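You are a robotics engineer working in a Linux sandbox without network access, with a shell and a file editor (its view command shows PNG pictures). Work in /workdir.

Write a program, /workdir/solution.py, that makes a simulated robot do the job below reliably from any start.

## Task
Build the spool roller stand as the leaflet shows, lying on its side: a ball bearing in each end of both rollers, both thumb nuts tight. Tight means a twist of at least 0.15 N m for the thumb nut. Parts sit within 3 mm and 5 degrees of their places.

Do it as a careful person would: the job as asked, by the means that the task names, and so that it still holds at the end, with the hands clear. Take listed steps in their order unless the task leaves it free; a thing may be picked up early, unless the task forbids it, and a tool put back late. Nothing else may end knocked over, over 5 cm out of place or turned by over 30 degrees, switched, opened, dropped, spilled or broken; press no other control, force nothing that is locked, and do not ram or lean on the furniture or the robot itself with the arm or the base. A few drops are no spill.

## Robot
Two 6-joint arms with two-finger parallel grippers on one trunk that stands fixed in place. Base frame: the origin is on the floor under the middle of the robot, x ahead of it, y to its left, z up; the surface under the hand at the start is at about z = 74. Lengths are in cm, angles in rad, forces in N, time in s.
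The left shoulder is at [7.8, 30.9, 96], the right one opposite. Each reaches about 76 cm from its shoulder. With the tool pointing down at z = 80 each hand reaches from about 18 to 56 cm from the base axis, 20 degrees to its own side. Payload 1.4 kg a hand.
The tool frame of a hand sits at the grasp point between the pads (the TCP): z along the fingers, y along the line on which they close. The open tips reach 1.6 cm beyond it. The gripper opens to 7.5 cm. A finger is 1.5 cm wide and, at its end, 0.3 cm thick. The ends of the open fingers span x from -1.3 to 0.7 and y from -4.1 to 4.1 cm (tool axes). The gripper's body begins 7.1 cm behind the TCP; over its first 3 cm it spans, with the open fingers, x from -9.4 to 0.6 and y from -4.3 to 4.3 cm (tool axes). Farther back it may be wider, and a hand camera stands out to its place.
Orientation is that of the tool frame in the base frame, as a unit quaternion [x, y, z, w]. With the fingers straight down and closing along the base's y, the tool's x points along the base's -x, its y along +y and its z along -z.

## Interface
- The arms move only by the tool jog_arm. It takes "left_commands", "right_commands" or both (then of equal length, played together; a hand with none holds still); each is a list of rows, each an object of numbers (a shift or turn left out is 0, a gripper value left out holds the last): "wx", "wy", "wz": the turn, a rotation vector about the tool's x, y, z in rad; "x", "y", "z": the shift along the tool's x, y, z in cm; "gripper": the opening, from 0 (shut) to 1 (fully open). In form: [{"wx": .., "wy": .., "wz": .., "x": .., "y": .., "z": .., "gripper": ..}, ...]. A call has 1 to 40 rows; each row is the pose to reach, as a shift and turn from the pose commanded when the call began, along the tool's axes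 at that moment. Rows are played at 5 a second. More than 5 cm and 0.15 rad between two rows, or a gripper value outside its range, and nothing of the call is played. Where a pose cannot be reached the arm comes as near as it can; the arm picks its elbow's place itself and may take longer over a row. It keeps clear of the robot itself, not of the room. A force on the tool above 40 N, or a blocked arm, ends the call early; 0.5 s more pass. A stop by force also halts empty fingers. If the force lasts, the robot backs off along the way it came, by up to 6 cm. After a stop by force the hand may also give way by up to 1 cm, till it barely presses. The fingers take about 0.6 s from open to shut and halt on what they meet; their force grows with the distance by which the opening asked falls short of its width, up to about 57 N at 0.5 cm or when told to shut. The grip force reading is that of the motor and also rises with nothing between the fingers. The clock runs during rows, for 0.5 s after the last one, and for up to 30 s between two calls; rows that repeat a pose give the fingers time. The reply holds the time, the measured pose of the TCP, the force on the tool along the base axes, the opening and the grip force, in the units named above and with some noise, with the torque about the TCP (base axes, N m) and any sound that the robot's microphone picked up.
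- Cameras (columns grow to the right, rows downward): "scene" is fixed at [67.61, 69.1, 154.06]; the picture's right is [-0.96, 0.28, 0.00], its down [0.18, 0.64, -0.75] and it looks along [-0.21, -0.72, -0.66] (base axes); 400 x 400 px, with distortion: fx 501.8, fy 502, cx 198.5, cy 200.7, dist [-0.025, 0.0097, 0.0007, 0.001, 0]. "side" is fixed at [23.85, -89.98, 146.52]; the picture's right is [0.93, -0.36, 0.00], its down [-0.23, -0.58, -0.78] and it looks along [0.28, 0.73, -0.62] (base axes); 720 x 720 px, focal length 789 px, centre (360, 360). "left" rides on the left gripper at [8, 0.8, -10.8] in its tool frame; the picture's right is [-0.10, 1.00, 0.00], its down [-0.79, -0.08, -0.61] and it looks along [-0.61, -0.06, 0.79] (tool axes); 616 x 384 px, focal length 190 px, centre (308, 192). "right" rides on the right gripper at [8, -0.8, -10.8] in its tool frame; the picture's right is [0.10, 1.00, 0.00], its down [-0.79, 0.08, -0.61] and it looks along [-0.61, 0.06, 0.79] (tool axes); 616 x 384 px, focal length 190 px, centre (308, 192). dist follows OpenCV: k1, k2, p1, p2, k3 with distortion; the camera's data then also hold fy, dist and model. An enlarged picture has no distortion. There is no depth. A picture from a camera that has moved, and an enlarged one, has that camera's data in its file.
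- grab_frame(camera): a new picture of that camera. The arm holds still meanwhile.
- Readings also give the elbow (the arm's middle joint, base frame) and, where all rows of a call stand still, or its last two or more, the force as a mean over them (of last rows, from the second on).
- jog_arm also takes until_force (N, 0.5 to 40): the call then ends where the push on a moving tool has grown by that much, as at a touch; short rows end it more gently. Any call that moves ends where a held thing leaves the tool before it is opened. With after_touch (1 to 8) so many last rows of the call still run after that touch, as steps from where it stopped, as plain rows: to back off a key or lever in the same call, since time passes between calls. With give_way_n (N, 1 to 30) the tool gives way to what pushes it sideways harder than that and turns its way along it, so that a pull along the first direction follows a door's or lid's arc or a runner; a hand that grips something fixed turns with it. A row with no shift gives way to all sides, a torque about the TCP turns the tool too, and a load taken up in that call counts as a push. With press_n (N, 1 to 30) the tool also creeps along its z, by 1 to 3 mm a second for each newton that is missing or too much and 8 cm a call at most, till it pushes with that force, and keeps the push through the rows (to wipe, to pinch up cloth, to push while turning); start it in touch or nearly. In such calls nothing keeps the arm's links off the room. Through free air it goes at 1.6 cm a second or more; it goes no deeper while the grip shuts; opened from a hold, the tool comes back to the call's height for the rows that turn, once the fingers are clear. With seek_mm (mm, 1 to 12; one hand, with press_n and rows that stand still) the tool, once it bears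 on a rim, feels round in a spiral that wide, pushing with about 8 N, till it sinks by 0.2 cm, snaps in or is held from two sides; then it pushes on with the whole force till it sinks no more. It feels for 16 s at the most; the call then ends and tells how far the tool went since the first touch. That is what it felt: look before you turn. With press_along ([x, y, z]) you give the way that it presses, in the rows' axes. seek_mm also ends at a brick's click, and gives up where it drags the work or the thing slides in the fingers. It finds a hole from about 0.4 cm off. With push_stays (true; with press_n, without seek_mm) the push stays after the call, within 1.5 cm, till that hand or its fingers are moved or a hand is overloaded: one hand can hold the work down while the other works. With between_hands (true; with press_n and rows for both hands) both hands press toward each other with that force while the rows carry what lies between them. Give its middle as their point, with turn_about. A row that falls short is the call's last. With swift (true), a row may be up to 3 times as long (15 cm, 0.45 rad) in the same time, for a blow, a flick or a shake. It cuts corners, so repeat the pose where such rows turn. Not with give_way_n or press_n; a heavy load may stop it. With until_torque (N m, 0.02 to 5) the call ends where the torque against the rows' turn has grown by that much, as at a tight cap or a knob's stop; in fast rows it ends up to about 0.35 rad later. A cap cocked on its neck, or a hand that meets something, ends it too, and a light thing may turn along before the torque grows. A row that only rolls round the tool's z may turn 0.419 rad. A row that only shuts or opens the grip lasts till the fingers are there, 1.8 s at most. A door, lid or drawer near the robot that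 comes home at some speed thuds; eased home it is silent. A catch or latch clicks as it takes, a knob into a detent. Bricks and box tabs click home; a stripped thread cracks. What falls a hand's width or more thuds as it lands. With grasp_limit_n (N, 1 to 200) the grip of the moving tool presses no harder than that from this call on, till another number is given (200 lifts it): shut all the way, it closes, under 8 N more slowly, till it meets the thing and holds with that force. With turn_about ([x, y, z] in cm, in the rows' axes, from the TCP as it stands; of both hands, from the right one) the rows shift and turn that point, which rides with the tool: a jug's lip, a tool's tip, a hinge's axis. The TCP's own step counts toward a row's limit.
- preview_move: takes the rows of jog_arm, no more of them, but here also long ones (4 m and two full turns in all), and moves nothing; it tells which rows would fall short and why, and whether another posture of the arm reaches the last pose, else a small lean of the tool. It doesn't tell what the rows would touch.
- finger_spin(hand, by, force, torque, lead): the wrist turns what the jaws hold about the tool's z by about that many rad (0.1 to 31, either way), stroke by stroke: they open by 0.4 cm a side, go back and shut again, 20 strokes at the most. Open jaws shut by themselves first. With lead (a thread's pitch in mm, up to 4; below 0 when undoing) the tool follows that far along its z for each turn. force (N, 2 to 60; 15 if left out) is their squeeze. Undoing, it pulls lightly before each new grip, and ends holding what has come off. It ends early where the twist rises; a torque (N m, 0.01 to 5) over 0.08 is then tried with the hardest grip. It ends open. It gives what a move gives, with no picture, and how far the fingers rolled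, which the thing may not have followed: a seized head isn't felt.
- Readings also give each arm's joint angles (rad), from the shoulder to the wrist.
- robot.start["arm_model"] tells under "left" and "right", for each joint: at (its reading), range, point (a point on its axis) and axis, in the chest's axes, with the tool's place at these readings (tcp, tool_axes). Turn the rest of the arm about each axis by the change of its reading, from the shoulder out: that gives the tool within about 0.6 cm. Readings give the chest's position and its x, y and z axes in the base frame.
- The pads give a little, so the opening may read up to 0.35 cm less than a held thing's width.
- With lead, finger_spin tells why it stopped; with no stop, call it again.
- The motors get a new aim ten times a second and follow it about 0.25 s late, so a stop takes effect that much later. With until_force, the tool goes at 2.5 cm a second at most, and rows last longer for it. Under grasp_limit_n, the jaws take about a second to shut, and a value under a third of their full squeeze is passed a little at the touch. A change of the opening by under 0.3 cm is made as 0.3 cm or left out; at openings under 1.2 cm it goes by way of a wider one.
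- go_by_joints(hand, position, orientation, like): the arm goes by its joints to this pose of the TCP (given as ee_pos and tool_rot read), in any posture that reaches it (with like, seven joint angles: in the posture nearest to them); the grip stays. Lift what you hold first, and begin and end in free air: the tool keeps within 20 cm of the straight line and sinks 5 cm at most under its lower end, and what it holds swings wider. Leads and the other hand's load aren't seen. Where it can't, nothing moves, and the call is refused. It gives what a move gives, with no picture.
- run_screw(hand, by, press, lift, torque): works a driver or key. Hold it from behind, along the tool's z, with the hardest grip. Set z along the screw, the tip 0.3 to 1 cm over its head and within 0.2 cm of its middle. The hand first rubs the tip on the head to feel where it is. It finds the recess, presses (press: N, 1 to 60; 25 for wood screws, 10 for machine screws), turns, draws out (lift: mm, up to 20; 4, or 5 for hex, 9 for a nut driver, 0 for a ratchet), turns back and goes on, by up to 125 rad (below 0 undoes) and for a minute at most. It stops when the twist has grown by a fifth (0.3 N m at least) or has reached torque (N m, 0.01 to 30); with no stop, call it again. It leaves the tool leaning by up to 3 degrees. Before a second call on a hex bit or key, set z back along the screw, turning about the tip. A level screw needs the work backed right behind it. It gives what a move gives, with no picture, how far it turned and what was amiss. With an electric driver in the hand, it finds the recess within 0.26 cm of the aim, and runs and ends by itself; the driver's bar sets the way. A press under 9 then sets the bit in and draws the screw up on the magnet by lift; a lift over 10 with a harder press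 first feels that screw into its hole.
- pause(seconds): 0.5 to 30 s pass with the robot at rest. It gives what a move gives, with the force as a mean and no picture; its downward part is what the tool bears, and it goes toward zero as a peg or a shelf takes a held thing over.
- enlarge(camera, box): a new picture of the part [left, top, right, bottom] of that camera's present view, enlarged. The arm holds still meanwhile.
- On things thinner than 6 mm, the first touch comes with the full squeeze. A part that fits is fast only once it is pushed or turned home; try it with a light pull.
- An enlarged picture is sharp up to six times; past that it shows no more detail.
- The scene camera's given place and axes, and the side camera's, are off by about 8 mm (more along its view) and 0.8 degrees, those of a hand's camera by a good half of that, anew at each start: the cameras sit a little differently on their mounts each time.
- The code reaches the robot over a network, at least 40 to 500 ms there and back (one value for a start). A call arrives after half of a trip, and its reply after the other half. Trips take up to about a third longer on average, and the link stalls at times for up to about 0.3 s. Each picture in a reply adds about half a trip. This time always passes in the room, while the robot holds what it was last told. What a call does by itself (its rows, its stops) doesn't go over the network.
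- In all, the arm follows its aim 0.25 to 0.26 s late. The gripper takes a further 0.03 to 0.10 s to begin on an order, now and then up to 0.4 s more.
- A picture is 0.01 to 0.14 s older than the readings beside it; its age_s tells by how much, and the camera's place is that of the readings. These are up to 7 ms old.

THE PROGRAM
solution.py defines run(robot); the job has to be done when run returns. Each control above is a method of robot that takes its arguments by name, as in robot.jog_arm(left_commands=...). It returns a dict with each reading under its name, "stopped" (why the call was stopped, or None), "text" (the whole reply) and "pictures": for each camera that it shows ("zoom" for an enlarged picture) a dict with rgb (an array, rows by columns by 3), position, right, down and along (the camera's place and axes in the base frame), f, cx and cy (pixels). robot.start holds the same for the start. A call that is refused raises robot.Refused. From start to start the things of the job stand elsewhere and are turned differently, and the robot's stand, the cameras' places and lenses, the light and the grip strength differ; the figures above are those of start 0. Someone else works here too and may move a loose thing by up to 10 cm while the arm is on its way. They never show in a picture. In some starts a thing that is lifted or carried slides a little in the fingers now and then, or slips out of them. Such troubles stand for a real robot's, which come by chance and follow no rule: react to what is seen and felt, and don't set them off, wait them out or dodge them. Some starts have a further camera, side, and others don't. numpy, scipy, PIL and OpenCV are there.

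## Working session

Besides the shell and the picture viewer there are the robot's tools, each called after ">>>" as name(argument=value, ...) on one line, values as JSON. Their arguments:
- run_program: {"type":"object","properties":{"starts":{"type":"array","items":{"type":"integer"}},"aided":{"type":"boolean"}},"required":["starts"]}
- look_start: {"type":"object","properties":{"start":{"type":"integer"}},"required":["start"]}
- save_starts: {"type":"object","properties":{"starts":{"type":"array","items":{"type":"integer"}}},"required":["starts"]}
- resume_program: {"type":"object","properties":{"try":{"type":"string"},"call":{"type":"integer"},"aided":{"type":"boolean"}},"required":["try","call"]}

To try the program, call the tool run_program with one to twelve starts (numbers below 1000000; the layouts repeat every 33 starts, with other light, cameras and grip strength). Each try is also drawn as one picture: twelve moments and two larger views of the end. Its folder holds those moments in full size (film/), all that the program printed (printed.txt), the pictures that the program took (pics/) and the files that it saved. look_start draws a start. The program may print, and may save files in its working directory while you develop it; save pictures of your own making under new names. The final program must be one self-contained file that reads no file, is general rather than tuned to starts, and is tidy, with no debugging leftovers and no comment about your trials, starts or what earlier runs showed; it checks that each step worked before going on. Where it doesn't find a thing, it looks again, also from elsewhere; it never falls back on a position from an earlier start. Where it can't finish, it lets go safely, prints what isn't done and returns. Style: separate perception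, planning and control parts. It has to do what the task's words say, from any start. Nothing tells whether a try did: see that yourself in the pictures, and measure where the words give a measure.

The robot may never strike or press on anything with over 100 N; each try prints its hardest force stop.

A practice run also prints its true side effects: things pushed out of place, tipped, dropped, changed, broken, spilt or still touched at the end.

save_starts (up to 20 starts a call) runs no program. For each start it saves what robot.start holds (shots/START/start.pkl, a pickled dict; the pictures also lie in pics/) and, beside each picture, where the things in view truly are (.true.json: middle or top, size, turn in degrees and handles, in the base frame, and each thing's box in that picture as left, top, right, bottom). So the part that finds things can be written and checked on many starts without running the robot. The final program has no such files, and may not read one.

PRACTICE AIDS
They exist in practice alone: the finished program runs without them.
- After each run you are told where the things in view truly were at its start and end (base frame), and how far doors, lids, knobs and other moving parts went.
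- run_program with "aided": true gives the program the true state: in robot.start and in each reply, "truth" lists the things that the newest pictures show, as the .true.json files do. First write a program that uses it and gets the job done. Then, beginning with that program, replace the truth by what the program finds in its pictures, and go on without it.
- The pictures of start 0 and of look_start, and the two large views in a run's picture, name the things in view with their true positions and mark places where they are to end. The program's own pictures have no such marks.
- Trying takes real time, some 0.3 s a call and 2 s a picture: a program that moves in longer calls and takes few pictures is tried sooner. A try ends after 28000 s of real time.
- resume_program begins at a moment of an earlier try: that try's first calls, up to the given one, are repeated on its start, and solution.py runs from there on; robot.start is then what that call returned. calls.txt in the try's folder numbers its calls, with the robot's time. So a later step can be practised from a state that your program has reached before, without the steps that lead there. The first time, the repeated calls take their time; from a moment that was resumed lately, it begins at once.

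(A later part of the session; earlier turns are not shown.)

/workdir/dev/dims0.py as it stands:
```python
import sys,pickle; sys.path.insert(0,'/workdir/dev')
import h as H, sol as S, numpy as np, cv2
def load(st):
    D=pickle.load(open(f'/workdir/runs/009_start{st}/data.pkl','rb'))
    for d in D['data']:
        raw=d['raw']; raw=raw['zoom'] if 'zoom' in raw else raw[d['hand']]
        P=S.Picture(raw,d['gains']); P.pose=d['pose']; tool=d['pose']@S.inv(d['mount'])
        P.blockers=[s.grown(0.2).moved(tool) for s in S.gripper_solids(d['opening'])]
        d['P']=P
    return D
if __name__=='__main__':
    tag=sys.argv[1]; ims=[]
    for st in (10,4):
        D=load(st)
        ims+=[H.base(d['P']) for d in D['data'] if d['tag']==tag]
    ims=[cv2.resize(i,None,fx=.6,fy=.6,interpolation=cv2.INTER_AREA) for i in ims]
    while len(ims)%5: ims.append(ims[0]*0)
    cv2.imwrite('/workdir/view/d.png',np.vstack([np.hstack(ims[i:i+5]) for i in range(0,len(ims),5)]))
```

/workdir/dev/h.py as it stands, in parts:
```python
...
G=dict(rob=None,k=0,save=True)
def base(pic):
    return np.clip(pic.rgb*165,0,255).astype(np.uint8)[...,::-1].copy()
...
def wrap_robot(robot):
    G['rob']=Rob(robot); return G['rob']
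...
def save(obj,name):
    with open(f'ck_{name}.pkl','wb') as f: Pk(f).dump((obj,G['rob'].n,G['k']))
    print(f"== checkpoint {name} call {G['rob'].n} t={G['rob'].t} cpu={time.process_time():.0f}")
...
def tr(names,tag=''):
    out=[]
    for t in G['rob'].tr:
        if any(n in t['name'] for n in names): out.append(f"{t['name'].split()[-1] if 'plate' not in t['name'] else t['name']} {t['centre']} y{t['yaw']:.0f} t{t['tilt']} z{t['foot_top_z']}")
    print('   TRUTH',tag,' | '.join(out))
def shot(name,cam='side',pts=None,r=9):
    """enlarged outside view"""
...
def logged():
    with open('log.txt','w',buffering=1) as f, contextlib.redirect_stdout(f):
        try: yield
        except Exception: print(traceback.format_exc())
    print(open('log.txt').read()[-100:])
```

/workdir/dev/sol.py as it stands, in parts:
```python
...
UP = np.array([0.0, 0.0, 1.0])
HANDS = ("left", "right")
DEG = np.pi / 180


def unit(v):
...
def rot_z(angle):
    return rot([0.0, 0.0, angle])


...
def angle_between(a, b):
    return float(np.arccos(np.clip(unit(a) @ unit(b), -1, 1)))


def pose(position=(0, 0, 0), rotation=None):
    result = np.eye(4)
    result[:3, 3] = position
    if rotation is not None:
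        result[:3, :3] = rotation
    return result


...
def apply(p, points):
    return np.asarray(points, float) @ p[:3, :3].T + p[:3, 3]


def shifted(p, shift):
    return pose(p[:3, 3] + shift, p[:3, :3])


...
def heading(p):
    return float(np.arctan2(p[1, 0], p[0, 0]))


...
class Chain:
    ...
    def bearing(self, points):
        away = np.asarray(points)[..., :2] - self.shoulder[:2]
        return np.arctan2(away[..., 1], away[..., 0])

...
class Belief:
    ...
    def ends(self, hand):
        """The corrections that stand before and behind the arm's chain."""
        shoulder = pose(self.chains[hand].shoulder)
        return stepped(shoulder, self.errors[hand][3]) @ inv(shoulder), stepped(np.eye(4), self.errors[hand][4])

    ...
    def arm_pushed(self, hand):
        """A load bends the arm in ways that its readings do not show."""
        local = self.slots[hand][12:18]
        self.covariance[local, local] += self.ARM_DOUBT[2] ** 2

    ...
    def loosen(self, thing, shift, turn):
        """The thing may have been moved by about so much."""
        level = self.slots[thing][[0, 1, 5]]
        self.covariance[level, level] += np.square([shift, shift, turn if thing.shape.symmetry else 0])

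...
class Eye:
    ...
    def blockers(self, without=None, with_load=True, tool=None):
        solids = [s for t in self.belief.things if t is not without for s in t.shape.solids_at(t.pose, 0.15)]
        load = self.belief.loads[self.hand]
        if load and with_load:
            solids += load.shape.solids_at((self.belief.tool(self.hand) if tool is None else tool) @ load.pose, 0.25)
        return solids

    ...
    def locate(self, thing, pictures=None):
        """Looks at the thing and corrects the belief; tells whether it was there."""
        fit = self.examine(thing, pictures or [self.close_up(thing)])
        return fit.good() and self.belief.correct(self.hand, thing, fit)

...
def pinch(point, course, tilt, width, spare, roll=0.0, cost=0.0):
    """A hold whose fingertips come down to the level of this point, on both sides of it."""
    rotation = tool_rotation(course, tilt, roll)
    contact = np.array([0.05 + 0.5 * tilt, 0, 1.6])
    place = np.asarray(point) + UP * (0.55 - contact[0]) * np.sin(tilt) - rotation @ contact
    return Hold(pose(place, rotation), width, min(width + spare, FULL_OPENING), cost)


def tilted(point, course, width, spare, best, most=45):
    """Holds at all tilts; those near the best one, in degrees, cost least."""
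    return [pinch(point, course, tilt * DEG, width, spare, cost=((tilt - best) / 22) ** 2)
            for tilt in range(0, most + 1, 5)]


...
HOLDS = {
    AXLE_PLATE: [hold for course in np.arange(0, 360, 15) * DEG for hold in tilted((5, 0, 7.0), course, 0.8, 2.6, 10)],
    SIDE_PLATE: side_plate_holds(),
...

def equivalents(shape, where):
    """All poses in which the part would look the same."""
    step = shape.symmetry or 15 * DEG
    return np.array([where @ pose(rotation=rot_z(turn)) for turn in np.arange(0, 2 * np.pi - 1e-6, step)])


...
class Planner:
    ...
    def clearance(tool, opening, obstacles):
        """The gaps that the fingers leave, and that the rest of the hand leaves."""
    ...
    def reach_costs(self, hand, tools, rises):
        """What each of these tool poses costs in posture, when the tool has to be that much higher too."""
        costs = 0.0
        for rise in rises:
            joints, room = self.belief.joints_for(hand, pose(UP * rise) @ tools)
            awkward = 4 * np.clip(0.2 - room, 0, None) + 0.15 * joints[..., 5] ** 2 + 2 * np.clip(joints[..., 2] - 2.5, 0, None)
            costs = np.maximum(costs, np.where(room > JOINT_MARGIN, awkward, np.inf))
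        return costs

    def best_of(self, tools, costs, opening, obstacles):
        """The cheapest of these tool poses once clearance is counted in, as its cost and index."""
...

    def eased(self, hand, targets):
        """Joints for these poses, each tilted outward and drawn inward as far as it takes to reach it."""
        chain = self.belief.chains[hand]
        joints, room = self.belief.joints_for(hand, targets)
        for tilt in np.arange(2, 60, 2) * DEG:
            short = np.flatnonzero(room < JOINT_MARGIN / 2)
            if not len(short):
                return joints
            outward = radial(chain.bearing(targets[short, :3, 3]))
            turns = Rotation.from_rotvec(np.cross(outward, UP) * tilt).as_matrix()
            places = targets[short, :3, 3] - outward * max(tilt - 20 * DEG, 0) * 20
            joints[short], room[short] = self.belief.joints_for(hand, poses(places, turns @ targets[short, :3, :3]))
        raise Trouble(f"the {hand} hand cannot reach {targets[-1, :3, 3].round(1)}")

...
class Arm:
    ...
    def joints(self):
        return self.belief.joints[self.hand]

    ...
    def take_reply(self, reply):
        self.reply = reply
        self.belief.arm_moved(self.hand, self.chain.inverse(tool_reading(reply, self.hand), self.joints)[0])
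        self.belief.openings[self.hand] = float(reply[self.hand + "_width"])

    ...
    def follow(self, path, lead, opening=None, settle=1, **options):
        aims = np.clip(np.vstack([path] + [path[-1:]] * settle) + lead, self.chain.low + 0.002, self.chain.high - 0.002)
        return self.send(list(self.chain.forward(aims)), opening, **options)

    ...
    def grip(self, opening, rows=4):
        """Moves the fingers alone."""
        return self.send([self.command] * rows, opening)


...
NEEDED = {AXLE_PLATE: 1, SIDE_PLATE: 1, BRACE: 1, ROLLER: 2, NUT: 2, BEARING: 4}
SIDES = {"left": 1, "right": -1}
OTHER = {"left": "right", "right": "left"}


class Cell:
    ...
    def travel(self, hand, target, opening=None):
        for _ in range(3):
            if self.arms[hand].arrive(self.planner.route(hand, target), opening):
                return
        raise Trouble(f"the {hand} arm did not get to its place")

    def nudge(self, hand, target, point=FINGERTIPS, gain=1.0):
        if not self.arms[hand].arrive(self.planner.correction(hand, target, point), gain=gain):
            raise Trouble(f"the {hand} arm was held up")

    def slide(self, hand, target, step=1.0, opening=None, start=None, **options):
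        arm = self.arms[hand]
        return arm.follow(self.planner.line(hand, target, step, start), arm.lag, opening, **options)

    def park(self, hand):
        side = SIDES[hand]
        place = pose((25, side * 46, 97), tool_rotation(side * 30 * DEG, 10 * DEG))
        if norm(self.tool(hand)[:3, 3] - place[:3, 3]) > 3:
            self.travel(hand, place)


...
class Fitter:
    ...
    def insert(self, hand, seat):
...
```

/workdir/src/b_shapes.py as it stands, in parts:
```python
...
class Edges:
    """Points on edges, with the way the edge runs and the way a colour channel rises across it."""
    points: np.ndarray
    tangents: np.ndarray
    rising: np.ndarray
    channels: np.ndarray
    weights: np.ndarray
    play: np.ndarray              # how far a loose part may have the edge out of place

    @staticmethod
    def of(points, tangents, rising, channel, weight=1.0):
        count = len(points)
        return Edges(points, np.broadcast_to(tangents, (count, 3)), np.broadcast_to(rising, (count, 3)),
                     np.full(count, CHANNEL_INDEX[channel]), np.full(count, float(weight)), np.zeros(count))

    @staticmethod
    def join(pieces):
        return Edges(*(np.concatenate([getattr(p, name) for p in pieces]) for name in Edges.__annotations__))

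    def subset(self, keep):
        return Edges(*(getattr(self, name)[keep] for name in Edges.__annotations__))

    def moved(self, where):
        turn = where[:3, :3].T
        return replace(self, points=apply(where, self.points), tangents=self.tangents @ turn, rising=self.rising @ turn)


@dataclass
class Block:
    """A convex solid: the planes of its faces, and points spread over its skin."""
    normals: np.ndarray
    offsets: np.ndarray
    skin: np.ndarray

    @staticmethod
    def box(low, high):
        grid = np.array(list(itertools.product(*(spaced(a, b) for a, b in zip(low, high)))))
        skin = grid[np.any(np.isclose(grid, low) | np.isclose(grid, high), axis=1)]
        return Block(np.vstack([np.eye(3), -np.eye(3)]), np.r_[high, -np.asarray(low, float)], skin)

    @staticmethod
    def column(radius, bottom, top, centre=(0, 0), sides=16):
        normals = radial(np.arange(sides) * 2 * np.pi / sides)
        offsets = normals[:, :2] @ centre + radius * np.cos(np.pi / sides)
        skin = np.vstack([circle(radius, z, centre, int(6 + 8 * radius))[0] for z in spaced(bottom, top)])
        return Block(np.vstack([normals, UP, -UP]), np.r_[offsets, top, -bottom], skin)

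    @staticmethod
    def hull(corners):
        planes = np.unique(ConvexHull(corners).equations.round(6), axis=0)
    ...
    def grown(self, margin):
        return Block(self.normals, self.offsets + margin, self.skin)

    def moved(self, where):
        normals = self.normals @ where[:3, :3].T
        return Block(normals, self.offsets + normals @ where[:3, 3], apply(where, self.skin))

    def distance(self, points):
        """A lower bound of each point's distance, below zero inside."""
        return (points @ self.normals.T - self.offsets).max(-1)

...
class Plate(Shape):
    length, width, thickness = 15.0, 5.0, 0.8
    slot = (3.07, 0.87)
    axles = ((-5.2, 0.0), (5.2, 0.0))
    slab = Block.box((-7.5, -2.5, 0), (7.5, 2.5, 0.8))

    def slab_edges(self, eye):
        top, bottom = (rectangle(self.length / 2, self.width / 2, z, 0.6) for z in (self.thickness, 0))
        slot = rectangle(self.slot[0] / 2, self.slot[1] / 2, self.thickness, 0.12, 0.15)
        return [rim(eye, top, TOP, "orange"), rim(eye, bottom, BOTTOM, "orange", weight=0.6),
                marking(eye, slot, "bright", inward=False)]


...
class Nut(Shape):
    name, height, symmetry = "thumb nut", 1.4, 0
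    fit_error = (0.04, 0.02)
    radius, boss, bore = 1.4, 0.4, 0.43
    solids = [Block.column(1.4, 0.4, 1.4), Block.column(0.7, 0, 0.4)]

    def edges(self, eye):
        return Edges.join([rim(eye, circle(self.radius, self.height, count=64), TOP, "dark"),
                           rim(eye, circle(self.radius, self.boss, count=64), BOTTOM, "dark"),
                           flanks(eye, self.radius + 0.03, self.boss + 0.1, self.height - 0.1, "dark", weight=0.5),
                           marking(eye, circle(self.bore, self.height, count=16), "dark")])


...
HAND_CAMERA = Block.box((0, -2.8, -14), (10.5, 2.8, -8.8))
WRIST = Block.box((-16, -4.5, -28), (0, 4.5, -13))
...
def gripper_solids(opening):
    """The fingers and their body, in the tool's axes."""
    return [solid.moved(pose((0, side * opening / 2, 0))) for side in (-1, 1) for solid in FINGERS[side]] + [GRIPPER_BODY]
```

View /workdir/view/x.png

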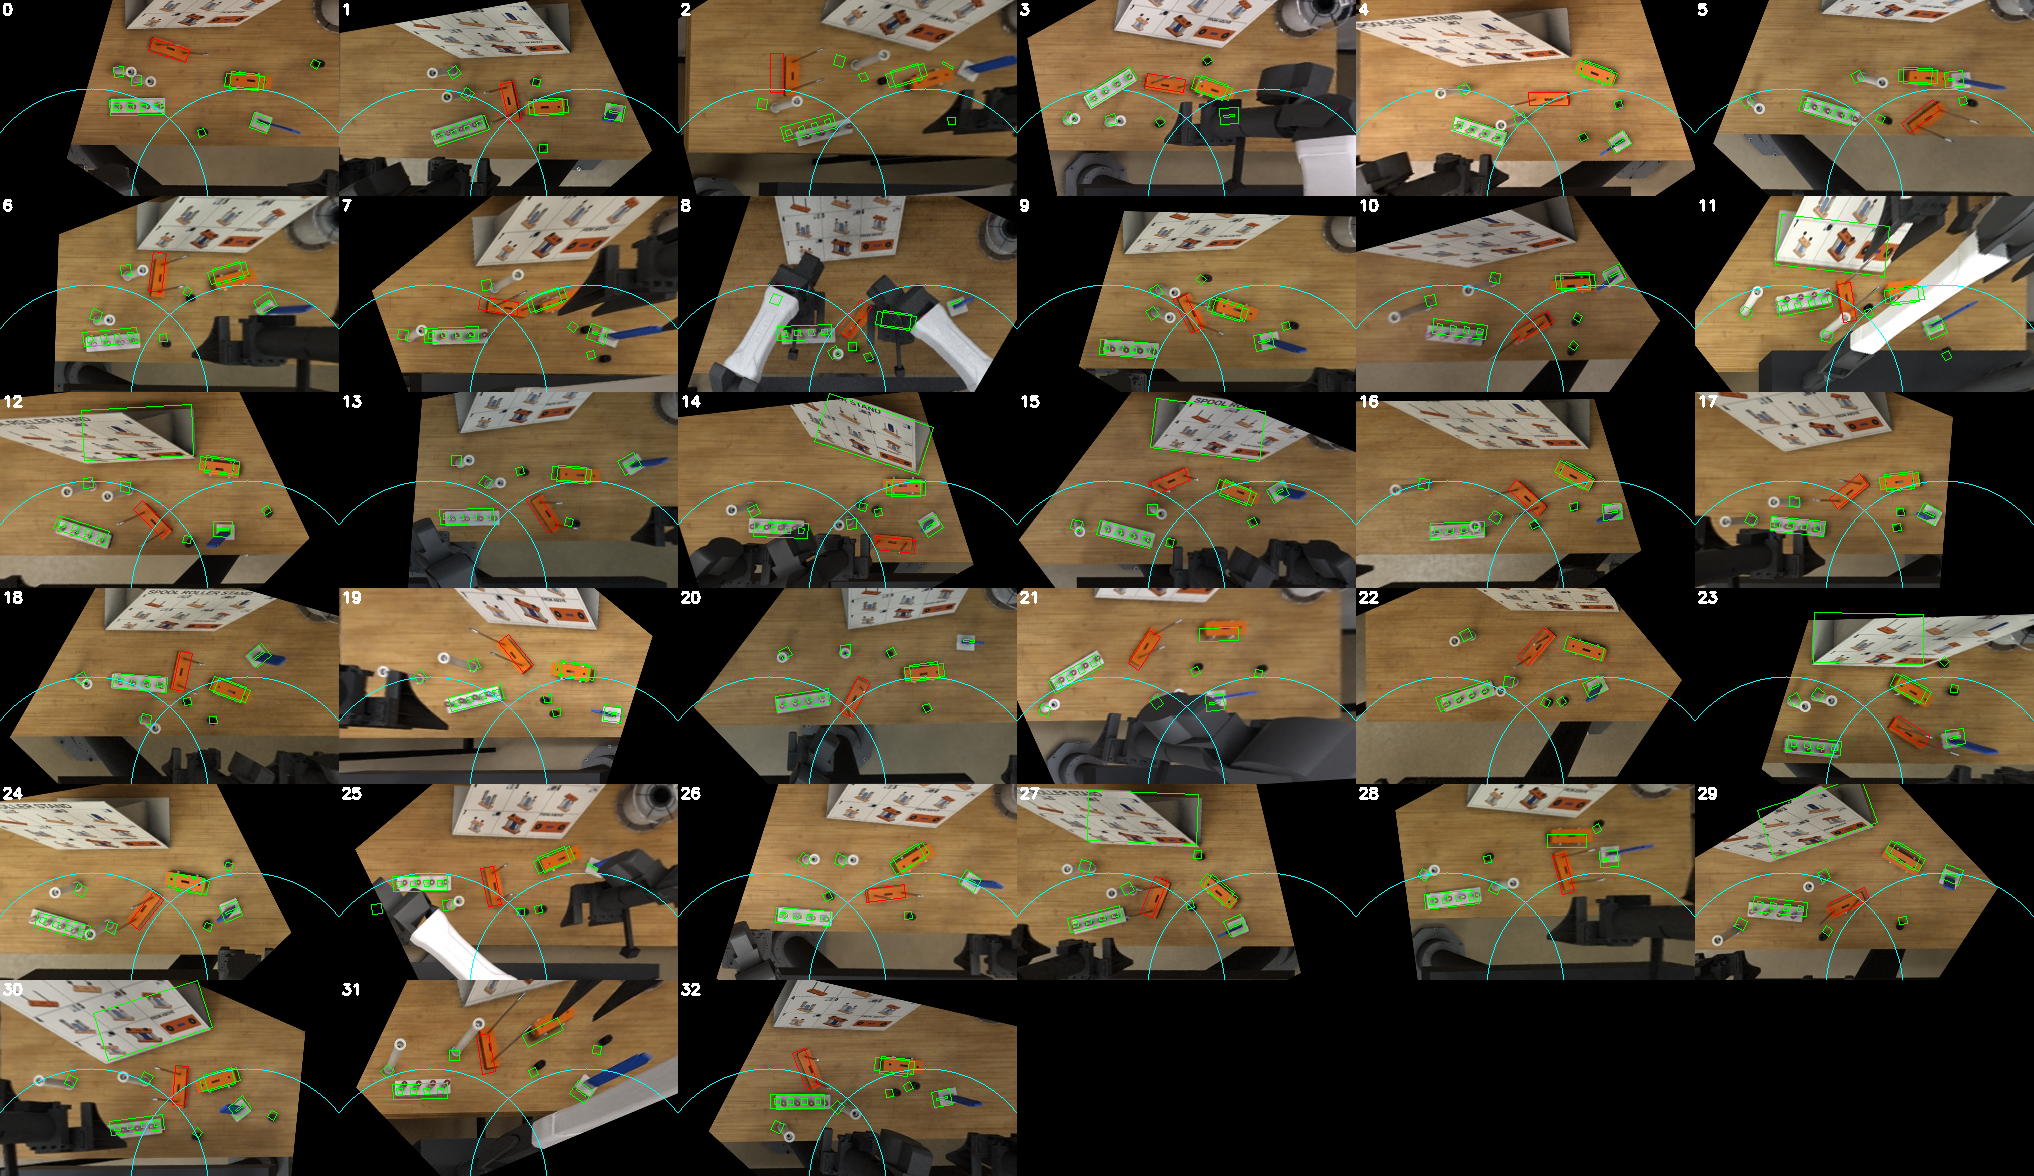

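```bash
cd /workdir && python3 - <<'EOF'
p='src/f_plan.py'; s=open(p).read()
s=s.replace('''def equivalents(shape, where):''','''def nut_tool(place, course, tilt):
    """The tool's pose for turning the nut whose underside is at this place."""
    return pinch(place + 0.5 * UP, course, tilt, 0, 0).tool


def steadying_holds(end):
    """Holds on one end of the side plate that lean away from the other end, in the stand's axes."""
    return tilted((end * 6.3, 0, 8.3), np.pi * (end > 0), Plate.width, 1.8, 50, 65)[6:]


@dataclass
class Sweep:
    """How a hand turns a nut: the tool's tilt, and the courses at which a stroke begins and ends."""
    hand: str
    tilt: float
    first: float
    last: float

    @property
    def span(self):
        return self.first - self.last


def equivalents(shape, where):''')
s=s.replace('''    def eased(self, hand, targets):''','''    @staticmethod
    def gap_between(tools, openings):
        """The room that two hands leave between them."""
        solids = [[s.moved(tool) for s in gripper_solids(opening) + [HAND_CAMERA, WRIST]]
                  for tool, opening in zip(tools, openings)]
        skins = [np.vstack([solid.skin for solid in hand]) for hand in solids]
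        return min(solid.distance(skin).min() for hand, skin in zip(solids, skins[::-1]) for solid in hand)

    def sweep(self, hand, place, tilts, most, partner=None):
        """The best stroke, of at most that angle, for a nut at this place; partner is the other tool's pose."""
        obstacles = self.obstacles()
        step = 10 * DEG
        courses = self.belief.chains[hand].bearing(place) + step * np.arange(-11, 12)
        best = np.inf, None
        for tilt in tilts:
            tools = np.array([nut_tool(place, course, tilt) for course in courses])
            costs = self.reach_costs(hand, tools, (-0.7, 2.5))
            for k in np.flatnonzero(np.isfinite(costs)):
                gap = self.clearance(tools[k], 2 * Nut.radius + 1.2, obstacles)[1]
                if partner is not None:
                    gap = min(gap, self.gap_between((tools[k], partner), (4.0, Plate.width)) - 1.2)
                costs[k] += max(2 - gap, 0) if gap > 0.3 else np.inf
            for count in range(2, round(most / step) + 1):
                means = np.convolve(costs, np.ones(count + 1) / (count + 1), "valid")
                cost = means.min() + most / (count * step) - 1 + tilt ** 2
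                if cost < best[0]:
                    best = cost, Sweep(hand, tilt, courses[means.argmin() + count], courses[means.argmin()])
        return best

    def teamwork(self, stand, end):
        """How one hand steadies the stand while the other tightens the nut at this end: cost, hold and sweep."""
        place = apply(stand, (end * Plate.pitch, 0, Nut.seat))
        holds = steadying_holds(-end)
        tools = stand @ np.array([hold.tool for hold in holds])
        hand = "left" if place[1] > stand[1, 3] else "right"
        costs = self.reach_costs(OTHER[hand], tools, (0, 3)) + [hold.cost for hold in holds]
        cost, index = self.best_of(tools, costs, holds[0].opening, self.obstacles())
        if np.isinf(cost):
            return cost, None, None
        extra, sweep = self.sweep(hand, place, np.arange(0, 41, 10) * DEG, 60 * DEG, tools[index])
        return cost + extra, holds[index], sweep

    def arc(self, hand, start, centre, angle, step, sink=0.0):
        """Joints that turn the tool clockwise about the vertical through a point while it sinks; and its last pose."""
        shares = np.linspace(0, 1, int(abs(angle) / step) + 2)[1:]
        tools = np.array([pose(centre - UP * sink * s, rot_z(-angle * s)) @ pose(-centre) @ start for s in shares])
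        return self.eased(hand, tools), tools[-1]

    def eased(self, hand, targets):''')
s=s.replace('''awkward = 4 * np.clip(0.2 - room, 0, None) + 0.15 * joints[..., 5] ** 2 + 2 * np.clip(joints[..., 2] - 2.5, 0, None)''','''elbow = np.clip(np.abs(joints[..., 2] - 1.7) - 0.8, 0, None)
            awkward = 4 * np.clip(0.2 - room, 0, None) + 0.15 * joints[..., 5] ** 2 + 2 * elbow''')
s=s.replace("tilted((5, 0, 7.0), course","tilted((Plate.pitch, 0, 7.0), course")
open(p,'w').write(s)
p='src/b_shapes.py'; s=open(p).read()
s=s.replace("    axles = ((-5.2, 0.0), (5.2, 0.0))","    pitch = 5.2                   # from the middle to each axle\n    axles = ((-pitch, 0.0), (pitch, 0.0))")
s=s.replace("    radius, boss, bore = 1.4, 0.4, 0.43\n","    radius, boss, bore = 1.4, 0.4, 0.43\n    start, seat, lead = 10.05, 9.3, 0.125      # heights on the stand at which its thread takes and ends\n")
open(p,'w').write(s)
p='src/a_base.py'; s=open(p).read()
s=s.replace('''HANDS = ("left", "right")\n''','''HANDS = ("left", "right")\nSIDES = {"left": 1, "right": -1}\nOTHER = {"left": "right", "right": "left"}\n''')
open(p,'w').write(s)
p='src/h_job.py'; s=open(p).read()
s=s.replace('''SIDES = {"left": 1, "right": -1}\nOTHER = {"left": "right", "right": "left"}\n''','')
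open(p,'w').write(s)
p='src/e_eye.py'; s=open(p).read()
s=s.replace('''        load = self.belief.loads[self.hand]
        if load and with_load:''','''        other = OTHER[self.hand]
        solids += [s.grown(0.4).moved(self.belief.tool(other)) for s in gripper_solids(self.belief.openings[other])]
        load = self.belief.loads[self.hand]
        if load and with_load:''')
open(p,'w').write(s)
EOF
python3 dev/build.py
cat > solution.py <<'EOF'
import sys,os,pickle,time; sys.path.insert(0,'/workdir/dev')
import h as H, sol as S, numpy as np
from sol import *
def run(robot):
  with H.logged():
    rob=H.wrap_robot(robot); cell,F,seat,hand,z=H.load('/workdir/runs/023_start10/ck_k11.pkl'); b=cell.belief; stand=F.stand
    H.G.update(verbose=False,save='bad'); pl=cell.planner
    arm=cell.arms[hand]; eye=cell.eyes[hand]; arm.lead=np.array([0.002,0.003,0.006,-0.011,0.008,0.01])
    def axle(z): return apply(stand.pose,[5.2,0,z])
    def st(tag,h=hand):
        r=cell.arms[h].reply; print(tag,'J6 %.3f'%cell.arms[h].joints[5],'F',r[h+'_force'],'M',r[h+'_moment'],'w',r[h+'_width'], 'tips',(apply(cell.tool(h),[0,0,1.6])-axle(0)),'otherF',r[OTHER[h]+'_force'],r[OTHER[h]+'_moment'])
    cell.park(hand)
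    t=time.process_time(); cost,hold,sweep=pl.teamwork(stand.pose,1); print(cost,angle_between(hold.tool[:3,2],-UP)/DEG,sweep,time.process_time()-t)
    print(pl.teamwork(stand.pose,-1)[::2])
    o=OTHER[hand]
    cell.travel(o,shifted(stand.pose@hold.tool,UP*3.5),hold.opening); b.loosen(stand,0.2,0.02); print(cell.eyes[o].locate(stand))
    cell.nudge(o,shifted(stand.pose@hold.tool,UP*2.6)); print(cell.eyes[o].locate(stand))
    cell.slide(o,shifted(cell.tool(o),UP*((stand.pose@hold.tool)[2,3]-cell.tool(o)[2,3])),0.5)
    cell.arms[o].grip(5.2,2); cell.arms[o].grip(0,4); st('held',o); b.loosen(stand,0.2,0.02)
    cell.travel(hand,nut_tool(axle(z+1.8),sweep.first,sweep.tilt),4.0); print(eye.locate(stand))
    H.shot('two',pts=axle(9),r=22); H.save((cell,F,sweep,hand,z),'two')
    limit=0.25
    for k in range(12):
        cell.nudge(hand,nut_tool(axle(z),sweep.first,sweep.tilt),gain=0.6); st(' nudged')
        start=cell.tool(hand); arm.grip(2.9,1); arm.grip(0,4)
        low=shifted(start,-UP*0.15); cell.slide(hand,low,0.2); st(' pressed')
        path,end=pl.arc(hand,low,axle(z),sweep.span,0.05)
        ok=arm.follow(path,arm.lag,until_torque=limit); st(' turned'); H.tr(['nut','axle'],k)
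        if not ok:
            print(arm.reply['text']); arm.take_reply(rob.pause(seconds=0.6)); st(' paused'); arm.lag=arm.lead; limit+=0.15
        arm.grip(3.9,3); st(' open')
        cell.slide(hand,shifted(cell.tool(hand),UP*0.8),0.4)
        b.arm_pushed(hand); b.loosen(stand,0.2,0.03); print(eye.locate(stand),stand.place,heading(stand.pose)/DEG)
        H.tr(['nut','axle'],k)
        cell.slide(hand,nut_tool(axle(z+0.9),sweep.first,sweep.tilt),1.5)
        b.loosen(stand,0.05,0.01); eye.locate(stand)
        if limit>1: break
EOF
```

```text
(no output)
```

>>> resume_program(try="023_start10", call=559, aided=true)

```text
start 10: the program ran to its end; ended at 1304 s after 137 calls; force stops 0; side effects: sr cheek is still touched; picture: runs/024_start10/film.png
truly, at the start (base frame, cm): axle plate middle [35.2, -3.2, 79.0], turned -61.0 degrees; ball bearing middle [34.7, 32.8, 75.9], turned -97.0 degrees; flanged roller middle [53.5, 11.5, 77.7], turned 169.0 degrees; ball bearing middle [33.4, 22.5, 75.9], turned -97.0 degrees; ball bearing middle [34.0, 27.6, 75.9], turned -97.0 degrees; flanged roller middle [44.8, 36.3, 77.7], turned 14.0 degrees; ball bearing middle [32.8, 17.3, 75.9], turned -97.0 degrees; cross brace middle [54.9, -34.5, 79.0], turned -63.0 degrees; side plate middle [52.1, -19.4, 75.6], turned -88.0 degrees; thumb nut middle [38.3, -20.4, 74.7], turned -29.0 degrees; thumb nut middle [27.4, -18.7, 74.7], turned 50.0 degrees; peg board middle [33.7, 25.1, 75.1], turned -97.0 degrees; plate rest middle [52.1, -19.4, 74.6], turned -88.0 degrees; brace holder middle [54.9, -34.5, 74.6], turned -63.0 degrees
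truly, at the end (base frame, cm): axle plate middle [35.0, -3.0, 79.0], turned -64.0 degrees; flanged roller middle [37.3, -7.7, 78.7], turned 131.0 degrees; flanged roller middle [32.8, 1.7, 78.7], turned -50.0 degrees; cross brace middle [35.0, -3.0, 78.6], turned -64.0 degrees; side plate middle [35.0, -3.0, 82.9], turned -64.0 degrees; thumb nut middle [37.2, -7.7, 84.0], turned 67.0 degrees; thumb nut middle [27.4, -18.7, 74.7], turned 50.0 degrees; plate rest middle [52.1, -19.4, 74.6], turned -88.0 degrees; peg board middle [34.0, 25.1, 75.1], turned -97.0 degrees; brace holder middle [55.0, -34.5, 74.6], turned -63.0 degrees; leaflet middle [73.0, 1.8, 87.3], turned -77.0 degrees
 84.1] | nut [37.2, -7.7, 84.0] y67 t0 z[83.3, 84.7] | nut [27.4, -18.7, 74.7] y50 t0 z[74.0, 75.4]
```

```bash
cd /workdir && cat runs/024_start10/log.txt | grep -v "^left_\|^right_\|^chest\|^t:\|joints allow\|^truth"| cut -c1-190 | sed 's/| nut \[27.*//'; ls runs/024_start10/f
```

```text
0.5796332201655614 50.0 Sweep(hand='right', tilt=np.float64(0.17453292519943295), first=np.float64(0.973480110995494), last=np.float64(-0.07371744020110371)) 1.0804717329999998
(np.float64(1.0249579259828765), Sweep(hand='left', tilt=np.float64(0.6981317007977318), first=np.float64(-0.28231316915774096), last=np.float64(-1.3295107203543386)))
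True
True
held J6 -0.287 F [0.3, 0.7, 1.7] M [0.03, 0.06, -0.05] w 4.9 tips [-5.43  9.92  8.57] otherF [-0.5, -0.1, 0.3] [0.04, 0.03, 0.05]
True
== checkpoint two call 572 t=1084.8 cpu=4
 nudged J6 -0.316 F [0.8, 0.1, 1.1] M [0.01, 0.01, 0.04] w 3.88 tips [ 0.05  0.11 10.08] otherF [0.1, 0.7, 1.7] [0.02, 0.08, -0.03]
 pressed J6 -0.317 F [-1.8, -2.9, 2.8] M [0.14, 0.07, 0.05] w 2.62 tips [ 0.08  0.1  10.03] otherF [-0.3, 1.0, 1.6] [0.03, 0.01, -0.05]
 turned J6 0.675 F [0.4, -1.4, 6.2] M [0.24, 0.07, 0.08] w 2.62 tips [0.1  0.04 9.91] otherF [0.1, 1.5, 1.1] [0.01, 0.03, -0.03]
   TRUTH 0 axle plate [35.4, -2.7, 79.0] y-61 t0 z[74.0, 84.1] | nut [37.9, -7.2, 84.1] y-106 t0 z[83.3, 84.8] 
 open J6 0.683 F [-1.6, -1.2, 0.6] M [-0.03, 0.02, 0.04] w 3.91 tips [0.07 0.03 9.84] otherF [-1.4, 1.6, 1.3] [0.0, 0.01, -0.05]
True [35.29 -2.6  74.  ] -61.50761913434503
   TRUTH 0 axle plate [35.4, -2.7, 79.0] y-61 t0 z[74.0, 84.1] | nut [37.9, -7.2, 84.1] y-106 t0 z[83.4, 84.8] 
 nudged J6 -0.313 F [0.0, 0.2, 0.3] M [0.02, 0.03, 0.05] w 3.91 tips [0.04 0.13 9.94] otherF [-0.4, 1.5, 1.3] [0.01, 0.03, -0.03]
 pressed J6 -0.310 F [-2.6, -2.1, 2.5] M [0.04, 0.02, 0.05] w 2.62 tips [0.1  0.08 9.88] otherF [-0.5, 0.2, 0.9] [0.03, 0.01, 0.0]
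 turned J6 0.683 F [-2.4, -4.0, 3.0] M [0.34, 0.06, 0.06] w 2.62 tips [0.15 0.02 9.84] otherF [-1.8, 1.1, 1.5] [-0.05, -0.01, 0.01]
   TRUTH 1 axle plate [35.4, -2.7, 79.0] y-62 t0 z[74.0, 84.1] | nut [37.9, -7.2, 84.0] y-166 t0 z[83.3, 84.7] 
 open J6 0.692 F [1.4, 0.3, 0.4] M [-0.03, 0.01, 0.01] w 3.93 tips [ 0.16 -0.01  9.72] otherF [-1.1, 1.1, 0.5] [0.0, -0.01, -0.02]
True [35.26 -2.56 74.  ] -61.528366351111075
   TRUTH 1 axle plate [35.4, -2.7, 79.0] y-62 t0 z[74.0, 84.1] | nut [37.9, -7.2, 84.0] y-166 t0 z[83.3, 84.7] 
 nudged J6 -0.306 F [-1.7, -1.4, 0.2] M [0.01, 0.03, -0.02] w 3.93 tips [ 0.13  0.13 10.07] otherF [-0.7, 1.1, 0.3] [0.02, -0.01, -0.03]
 pressed J6 -0.307 F [-1.8, -4.1, 3.4] M [0.26, 0.19, 0.07] w 2.62 tips [0.12 0.11 9.96] otherF [-0.2, -0.1, 0.4] [0.0, 0.02, -0.04]
 turned J6 0.686 F [2.8, 0.9, 6.4] M [0.02, 0.18, 0.09] w 2.62 tips [ 0.22 -0.03  9.94] otherF [-0.7, 1.1, 0.5] [0.01, 0.01, -0.01]
   TRUTH 2 axle plate [35.4, -2.7, 79.0] y-62 t0 z[74.0, 84.1] | nut [37.9, -7.3, 84.0] y135 t0 z[83.3, 84.7] 
 open J6 0.696 F [-1.9, -2.0, 0.9] M [0.04, 0.01, 0.03] w 3.93 tips [ 0.17 -0.04  9.86] otherF [-1.3, 0.9, 1.1] [-0.01, -0.02, -0.05]
True [35.23 -2.59 74.  ] -61.50444419378106
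   TRUTH 2 axle plate [35.4, -2.7, 79.0] y-62 t0 z[74.0, 84.1] | nut [37.9, -7.3, 84.0] y135 t0 z[83.3, 84.7] 
 nudged J6 -0.308 F [0.4, -0.4, 0.4] M [-0.01, 0.04, 0.01] w 3.93 tips [ 0.07  0.15 10.04] otherF [-0.5, 0.7, 1.1] [0.01, -0.01, -0.03]
 pressed J6 -0.309 F [2.8, 0.8, 5.8] M [0.0, 0.29, 0.06] w 2.62 tips [0.09 0.08 9.94] otherF [-0.2, 0.0, -0.1] [0.04, -0.02, -0.03]
 turned J6 0.657 F [-2.7, -2.6, 2.7] M [0.06, 0.01, 0.32] w 2.62 tips [ 0.3  -0.17  9.83] otherF [0.6, 1.1, 1.3] [0.07, 0.07, -0.24]
   TRUTH 3 axle plate [35.4, -2.7, 79.0] y-62 t0 z[74.0, 84.1] | nut [37.9, -7.3, 84.0] y77 t0 z[83.3, 84.7] 
 open J6 0.694 F [-1.8, -0.3, -0.6] M [0.0, 0.03, 0.01] w 3.93 tips [ 0.25 -0.05  9.67] otherF [-1.5, 0.1, 1.6] [0.07, 0.04, -0.04]
True [35.26 -2.64 74.  ] -61.775927527135984
   TRUTH 3 axle plate [35.4, -2.7, 79.0] y-62 t0 z[74.0, 84.1] | nut [37.9, -7.3, 84.0] y77 t0 z[83.3, 84.7] 
 nudged J6 -0.310 F [-0.7, -1.3, 1.4] M [0.01, 0.0, 0.03] w 3.93 tips [0.05 0.16 9.99] otherF [-0.5, 0.3, 2.0] [0.04, 0.05, 0.02]
 pressed J6 -0.304 F [-2.8, -1.5, 3.2] M [0.05, 0.05, 0.09] w 2.64 tips [ 0.14 -0.04  9.91] otherF [0.6, 0.5, 0.8] [0.08, 0.03, -0.04]
   [617] jog_arm: stopped in row 5 (right hand): the torque grew by the amount asked; the commanded pose is now the measured one
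   [617] jog_arm STOPPED: stopped in row 5 (right hand): the torque grew by the amount asked; the commanded pose is now the measured one
 turned J6 -0.176 F [-0.4, 0.0, 0.9] M [0.15, 0.01, 0.13] w 2.64 tips [ 0.12 -0.04  9.95] otherF [-0.4, 0.7, 1.6] [0.12, 0.13, -0.12]
   TRUTH 4 axle plate [35.4, -2.7, 79.0] y-62 t0 z[74.0, 84.1] | nut [37.8, -7.3, 84.0] y69 t0 z[83.3, 84.7] 
stopped in row 5 (right hand): the torque grew by the amount asked; the commanded pose is now the measured one
 paused J6 -0.178 F [0.1, 0.0, 0.9] M [0.12, 0.05, 0.11] w 2.64 tips [ 0.12 -0.03  9.94] otherF [0.5, 1.2, 0.4] [0.08, 0.07, -0.1]
 open J6 -0.178 F [-0.1, -0.9, -0.7] M [0.0, 0.0, 0.02] w 3.94 tips [ 0.12 -0.02  9.95] otherF [-0.7, 0.5, 1.5] [0.05, 0.06, -0.06]
True [35.33 -2.6  74.  ] -61.82454664565042
   TRUTH 4 axle plate [35.4, -2.7, 79.0] y-62 t0 z[74.0, 84.1] | nut [37.9, -7.3, 84.0] y69 t0 z[83.3, 84.7] 
 nudged J6 -0.307 F [-0.3, -1.8, 0.5] M [0.01, 0.03, 0.06] w 3.94 tips [-0.05  0.03  9.91] otherF [-0.2, 0.2, 0.4] [0.02, 0.02, -0.01]
 pressed J6 -0.306 F [2.8, -0.8, 3.0] M [0.14, 0.21, 0.02] w 2.62 tips [-0.04 -0.01  9.76] otherF [-0.7, 0.0, 0.0] [0.01, 0.02, 0.02]
   [628] jog_arm: stopped in row 4 (right hand): the torque grew by the amount asked; the commanded pose is now the measured one
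   [628] jog_arm STOPPED: stopped in row 4 (right hand): the torque grew by the amount asked; the commanded pose is now the measured one
 turned J6 -0.266 F [-0.3, 0.4, -0.5] M [0.0, 0.02, -0.14] w 2.62 tips [-0.08 -0.08  9.74] otherF [-0.6, 0.9, 0.9] [0.11, 0.12, -0.06]
   TRUTH 5 axle plate [35.4, -2.7, 79.1] y-62 t0 z[74.0, 84.1] | nut [37.8, -7.3, 84.0] y69 t0 z[83.3, 84.7] 
stopped in row 4 (right hand): the torque grew by the amount asked; the commanded pose is now the measured one
 paused J6 -0.268 F [0.1, 0.5, 0.1] M [0.04, 0.05, -0.09] w 2.62 tips [-0.07 -0.08  9.74] otherF [0.6, 0.6, 0.8] [0.07, 0.07, -0.02]
 open J6 -0.276 F [-0.2, -0.8, -0.2] M [0.0, 0.0, 0.0] w 3.91 tips [-0.03 -0.07  9.75] otherF [0.3, -0.4, 0.3] [0.12, 0.1, -0.04]
True [35.23 -2.61 74.  ] -62.08280306347707
   TRUTH 5 axle plate [35.4, -2.7, 79.0] y-62 t0 z[74.0, 84.1] | nut [37.8, -7.3, 84.0] y69 t0 z[83.3, 84.7] 
 nudged J6 -0.329 F [-0.6, -1.8, -0.6] M [0.01, 0.04, 0.03] w 3.91 tips [0.05 0.03 9.87] otherF [-0.6, 0.3, 0.4] [0.09, 0.05, 0.0]
 pressed J6 -0.323 F [-1.7, -2.1, 2.2] M [0.05, 0.0, 0.04] w 2.62 tips [0.12 0.12 9.87] otherF [0.2, 0.6, 1.1] [0.04, 0.06, 0.02]
   [639] jog_arm: stopped in row 4 (right hand): the torque grew by the amount asked; the commanded pose is now the measured one
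   [639] jog_arm STOPPED: stopped in row 4 (right hand): the torque grew by the amount asked; the commanded pose is now the measured one
 turned J6 -0.238 F [-0.3, 0.3, 0.3] M [-0.01, 0.03, 0.06] w 2.62 tips [0.17 0.03 9.91] otherF [0.4, 1.0, 1.7] [0.18, 0.19, -0.16]
   TRUTH 6 axle plate [35.3, -2.8, 79.1] y-63 t0 z[74.0, 84.1] | nut [37.7, -7.4, 84.0] y68 t0 z[83.3, 84.7] 
stopped in row 4 (right hand): the torque grew by the amount asked; the commanded pose is now the measured one
 paused J6 -0.241 F [-0.5, -0.4, 0.0] M [0.03, 0.06, -0.02] w 2.62 tips [0.17 0.03 9.91] otherF [0.4, 0.4, 1.6] [0.16, 0.12, -0.1]
 open J6 -0.240 F [-0.3, 0.4, -0.1] M [-0.01, -0.02, -0.02] w 3.91 tips [0.16 0.05 9.92] otherF [0.9, 1.4, 0.5] [0.15, 0.1, -0.02]
True [35.22 -2.63 74.  ] -62.76722107543238
   TRUTH 6 axle plate [35.3, -2.8, 79.1] y-63 t0 z[74.0, 84.1] | nut [37.7, -7.4, 84.0] y68 t0 z[83.3, 84.7] 
 nudged J6 -0.293 F [-0.6, -0.6, 1.2] M [-0.03, 0.04, 0.01] w 3.91 tips [ 0.05  0.15 10.04] otherF [0.4, 0.0, -0.5] [0.1, 0.05, -0.01]
 pressed J6 -0.294 F [-2.2, -3.5, 2.2] M [0.14, 0.07, 0.0] w 2.62 tips [ 0.13  0.11 10.01] otherF [1.5, -0.3, 0.3] [0.0, 0.06, 0.0]
   [650] jog_arm: stopped in row 5 (right hand): the torque grew by the amount asked; the commanded pose is now the measured one
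   [650] jog_arm STOPPED: stopped in row 5 (right hand): the torque grew by the amount asked; the commanded pose is now the measured one
 turned J6 -0.184 F [-1.9, -0.2, -0.8] M [0.0, -0.01, 0.02] w 2.62 tips [ 0.11 -0.09 10.02] otherF [-0.2, 0.5, 1.4] [0.13, 0.2, -0.08]
   TRUTH 7 axle plate [35.2, -2.8, 79.1] y-64 t0 z[74.0, 84.1] | nut [37.5, -7.5, 84.0] y67 t0 z[83.3, 84.7] 
stopped in row 5 (right hand): the torque grew by the amount asked; the commanded pose is now the measured one
 paused J6 -0.186 F [-2.2, -1.7, -0.7] M [0.05, -0.04, 0.02] w 2.62 tips [ 0.11 -0.09 10.03] otherF [0.0, 0.4, 1.5] [0.12, 0.13, -0.05]
 open J6 -0.186 F [-0.2, 0.5, 0.1] M [-0.02, 0.02, -0.02] w 3.93 tips [ 0.11 -0.09 10.02] otherF [0.4, 0.1, 0.8] [0.1, 0.18, -0.04]
True [35.11 -2.76 74.  ] -63.93280204576092
   TRUTH 7 axle plate [35.2, -2.8, 79.1] y-64 t0 z[74.0, 84.1] | nut [37.5, -7.5, 84.0] y67 t0 z[83.3, 84.7] 
 nudged J6 -0.309 F [0.3, 0.2, 0.5] M [-0.02, 0.05, 0.02] w 3.93 tips [ 0.15  0.12 10.  ] otherF [0.7, 1.0, 0.8] [0.07, 0.12, 0.0]
 pressed J6 -0.305 F [2.5, 1.4, 7.8] M [-0.06, 0.31, 0.04] w 2.62 tips [0.02 0.16 9.92] otherF [-0.3, -0.4, 0.8] [0.08, 0.1, 0.01]
 turned J6 0.646 F [-2.2, -2.5, 3.4] M [0.17, 0.06, 0.33] w 2.65 tips [ 0.33 -0.24  9.84] otherF [0.3, 1.6, 1.8] [-0.02, 0.11, -0.3]
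   TRUTH 8 axle plate [35.2, -2.9, 79.1] y-65 t1 z[74.0, 84.2] | nut [37.3, -7.6, 84.0] y66 t1 z[83.3, 84.7] 
 open J6 0.685 F [-2.1, -2.1, 0.4] M [0.01, 0.04, 0.02] w 3.94 tips [0.31 0.02 9.7 ] otherF [0.6, 0.4, 1.0] [-0.01, 0.06, -0.03]
True [35.05 -2.87 74.  ] -64.07476582395975
   TRUTH 8 axle plate [35.2, -2.9, 79.1] y-64 t0 z[74.0, 84.1] | nut [37.4, -7.6, 84.0] y67 t0 z[83.3, 84.7] 
 nudged J6 -0.311 F [-0.8, -0.7, 1.3] M [-0.02, 0.02, 0.03] w 3.94 tips [0.05 0.15 9.96] otherF [0.3, -0.7, -0.1] [-0.03, 0.04, -0.03]
 pressed J6 -0.310 F [3.5, 0.1, 7.0] M [-0.02, 0.33, 0.02] w 2.62 tips [0.07 0.1  9.87] otherF [-0.3, 0.5, 0.0] [0.0, 0.01, -0.01]
 turned J6 0.646 F [-1.6, -3.3, 2.3] M [0.22, 0.05, 0.38] w 2.65 tips [ 0.32 -0.13  9.75] otherF [0.8, 2.9, 1.5] [-0.09, 0.08, -0.3]
   TRUTH 9 axle plate [35.1, -2.9, 79.1] y-65 t1 z[74.0, 84.1] | nut [37.3, -7.7, 84.0] y66 t1 z[83.3, 84.7] 
 open J6 0.694 F [0.9, 0.5, 0.6] M [0.02, 0.04, 0.06] w 3.94 tips [ 0.27 -0.    9.62] otherF [-0.6, -0.4, 0.0] [-0.01, 0.04, -0.03]
True [34.96 -2.82 74.  ] -64.1539418354328
   TRUTH 9 axle plate [35.1, -2.9, 79.0] y-64 t0 z[74.0, 84.1] | nut [37.4, -7.6, 84.0] y67 t0 z[83.3, 84.7] 
 nudged J6 -0.307 F [0.7, 0.8, 0.8] M [-0.02, 0.05, 0.03] w 3.94 tips [ 0.13  0.07 10.  ] otherF [-0.1, -0.1, 0.2] [0.02, 0.06, -0.03]
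 pressed J6 -0.306 F [1.6, 0.5, 4.9] M [-0.01, 0.07, 0.03] w 2.62 tips [0.16 0.09 9.91] otherF [0.2, 0.0, 0.0] [0.03, 0.11, -0.02]
 turned J6 0.653 F [-2.1, -3.5, 1.8] M [0.26, 0.07, 0.4] w 2.65 tips [ 0.24 -0.23  9.8 ] otherF [0.0, 2.0, 1.0] [-0.05, 0.08, -0.32]
   TRUTH 10 axle plate [35.0, -3.0, 79.1] y-65 t1 z[74.0, 84.2] | nut [37.1, -7.7, 84.0] y66 t1 z[83.3, 84.7] 
 open J6 0.697 F [-2.5, -2.8, 0.4] M [0.02, 0.01, 0.03] w 3.94 tips [ 0.23 -0.05  9.78] otherF [0.3, -0.8, 1.4] [-0.03, 0.07, -0.06]
True [34.95 -2.82 74.  ] -64.30657124652039
   TRUTH 10 axle plate [35.1, -2.9, 79.0] y-64 t0 z[74.0, 84.1] | nut [37.3, -7.6, 84.0] y67 t0 z[83.3, 84.7] 
 nudged J6 -0.308 F [-1.4, -1.1, 1.0] M [0.02, 0.06, 0.05] w 3.94 tips [0.02 0.03 9.92] otherF [0.0, 1.5, 0.9] [0.02, 0.03, -0.02]
 pressed J6 -0.305 F [-1.8, -0.1, 3.1] M [-0.02, 0.18, 0.02] w 2.62 tips [0.12 0.07 9.88] otherF [-0.5, 0.5, 0.4] [-0.02, 0.01, -0.07]
 turned J6 0.648 F [-1.2, -4.0, 2.0] M [0.24, 0.09, 0.4] w 2.65 tips [ 0.2  -0.2   9.83] otherF [0.5, 2.0, 2.1] [-0.13, 0.07, -0.36]
   TRUTH 11 axle plate [35.0, -3.0, 79.1] y-65 t1 z[74.0, 84.2] | nut [37.1, -7.8, 84.0] y66 t1 z[83.3, 84.7] 
 open J6 0.696 F [0.0, -1.0, 1.6] M [-0.04, 0.01, 0.03] w 3.84 tips [ 0.23 -0.04  9.74] otherF [-0.3, 0.6, 0.6] [-0.02, 0.02, -0.07]
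True [34.87 -2.82 74.  ] -64.35005842753142
   TRUTH 11 axle plate [35.0, -3.0, 79.0] y-64 t0 z[74.0, 84.1] | nut [37.2, -7.7, 84.0] y67 t0 z[83.3, 84.7] 
301_two.jpg
```

View /workdir/runs/024_start10/f/301_two.jpg

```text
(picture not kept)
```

```bash
cd /workdir
python3 - <<'EOF'
import sys; sys.path.insert(0,'/workdir/dev')
import dims0,h as H,cv2,numpy as np
D=dims0.load(21); print(D.keys(),[(d['tag'],d['hand']) for d in D['data']][:40]); print(D['data'][0].keys())
ims=[H.base(d['P']) for d in D['data'] if d['tag']=='wide']
cv2.imwrite('/workdir/view/x.png',np.vstack([np.hstack(ims[i:i+3]) for i in range(0,12,3)]))
EOF
```

```text
dict_keys(['data', 'truth', 'things', 'start']) [('wide', 'left'), ('wide', 'left'), ('wide', 'left'), ('wide', 'left'), ('wide', 'left'), ('wide', 'left'), ('wide', 'right'), ('wide', 'right'), ('wide', 'right'), ('wide', 'right'), ('wide', 'right'), ('wide', 'right')]
dict_keys(['tag', 'hand', 'raw', 'gains', 'pose', 'joints', 'mount', 'opening', 'P'])
```

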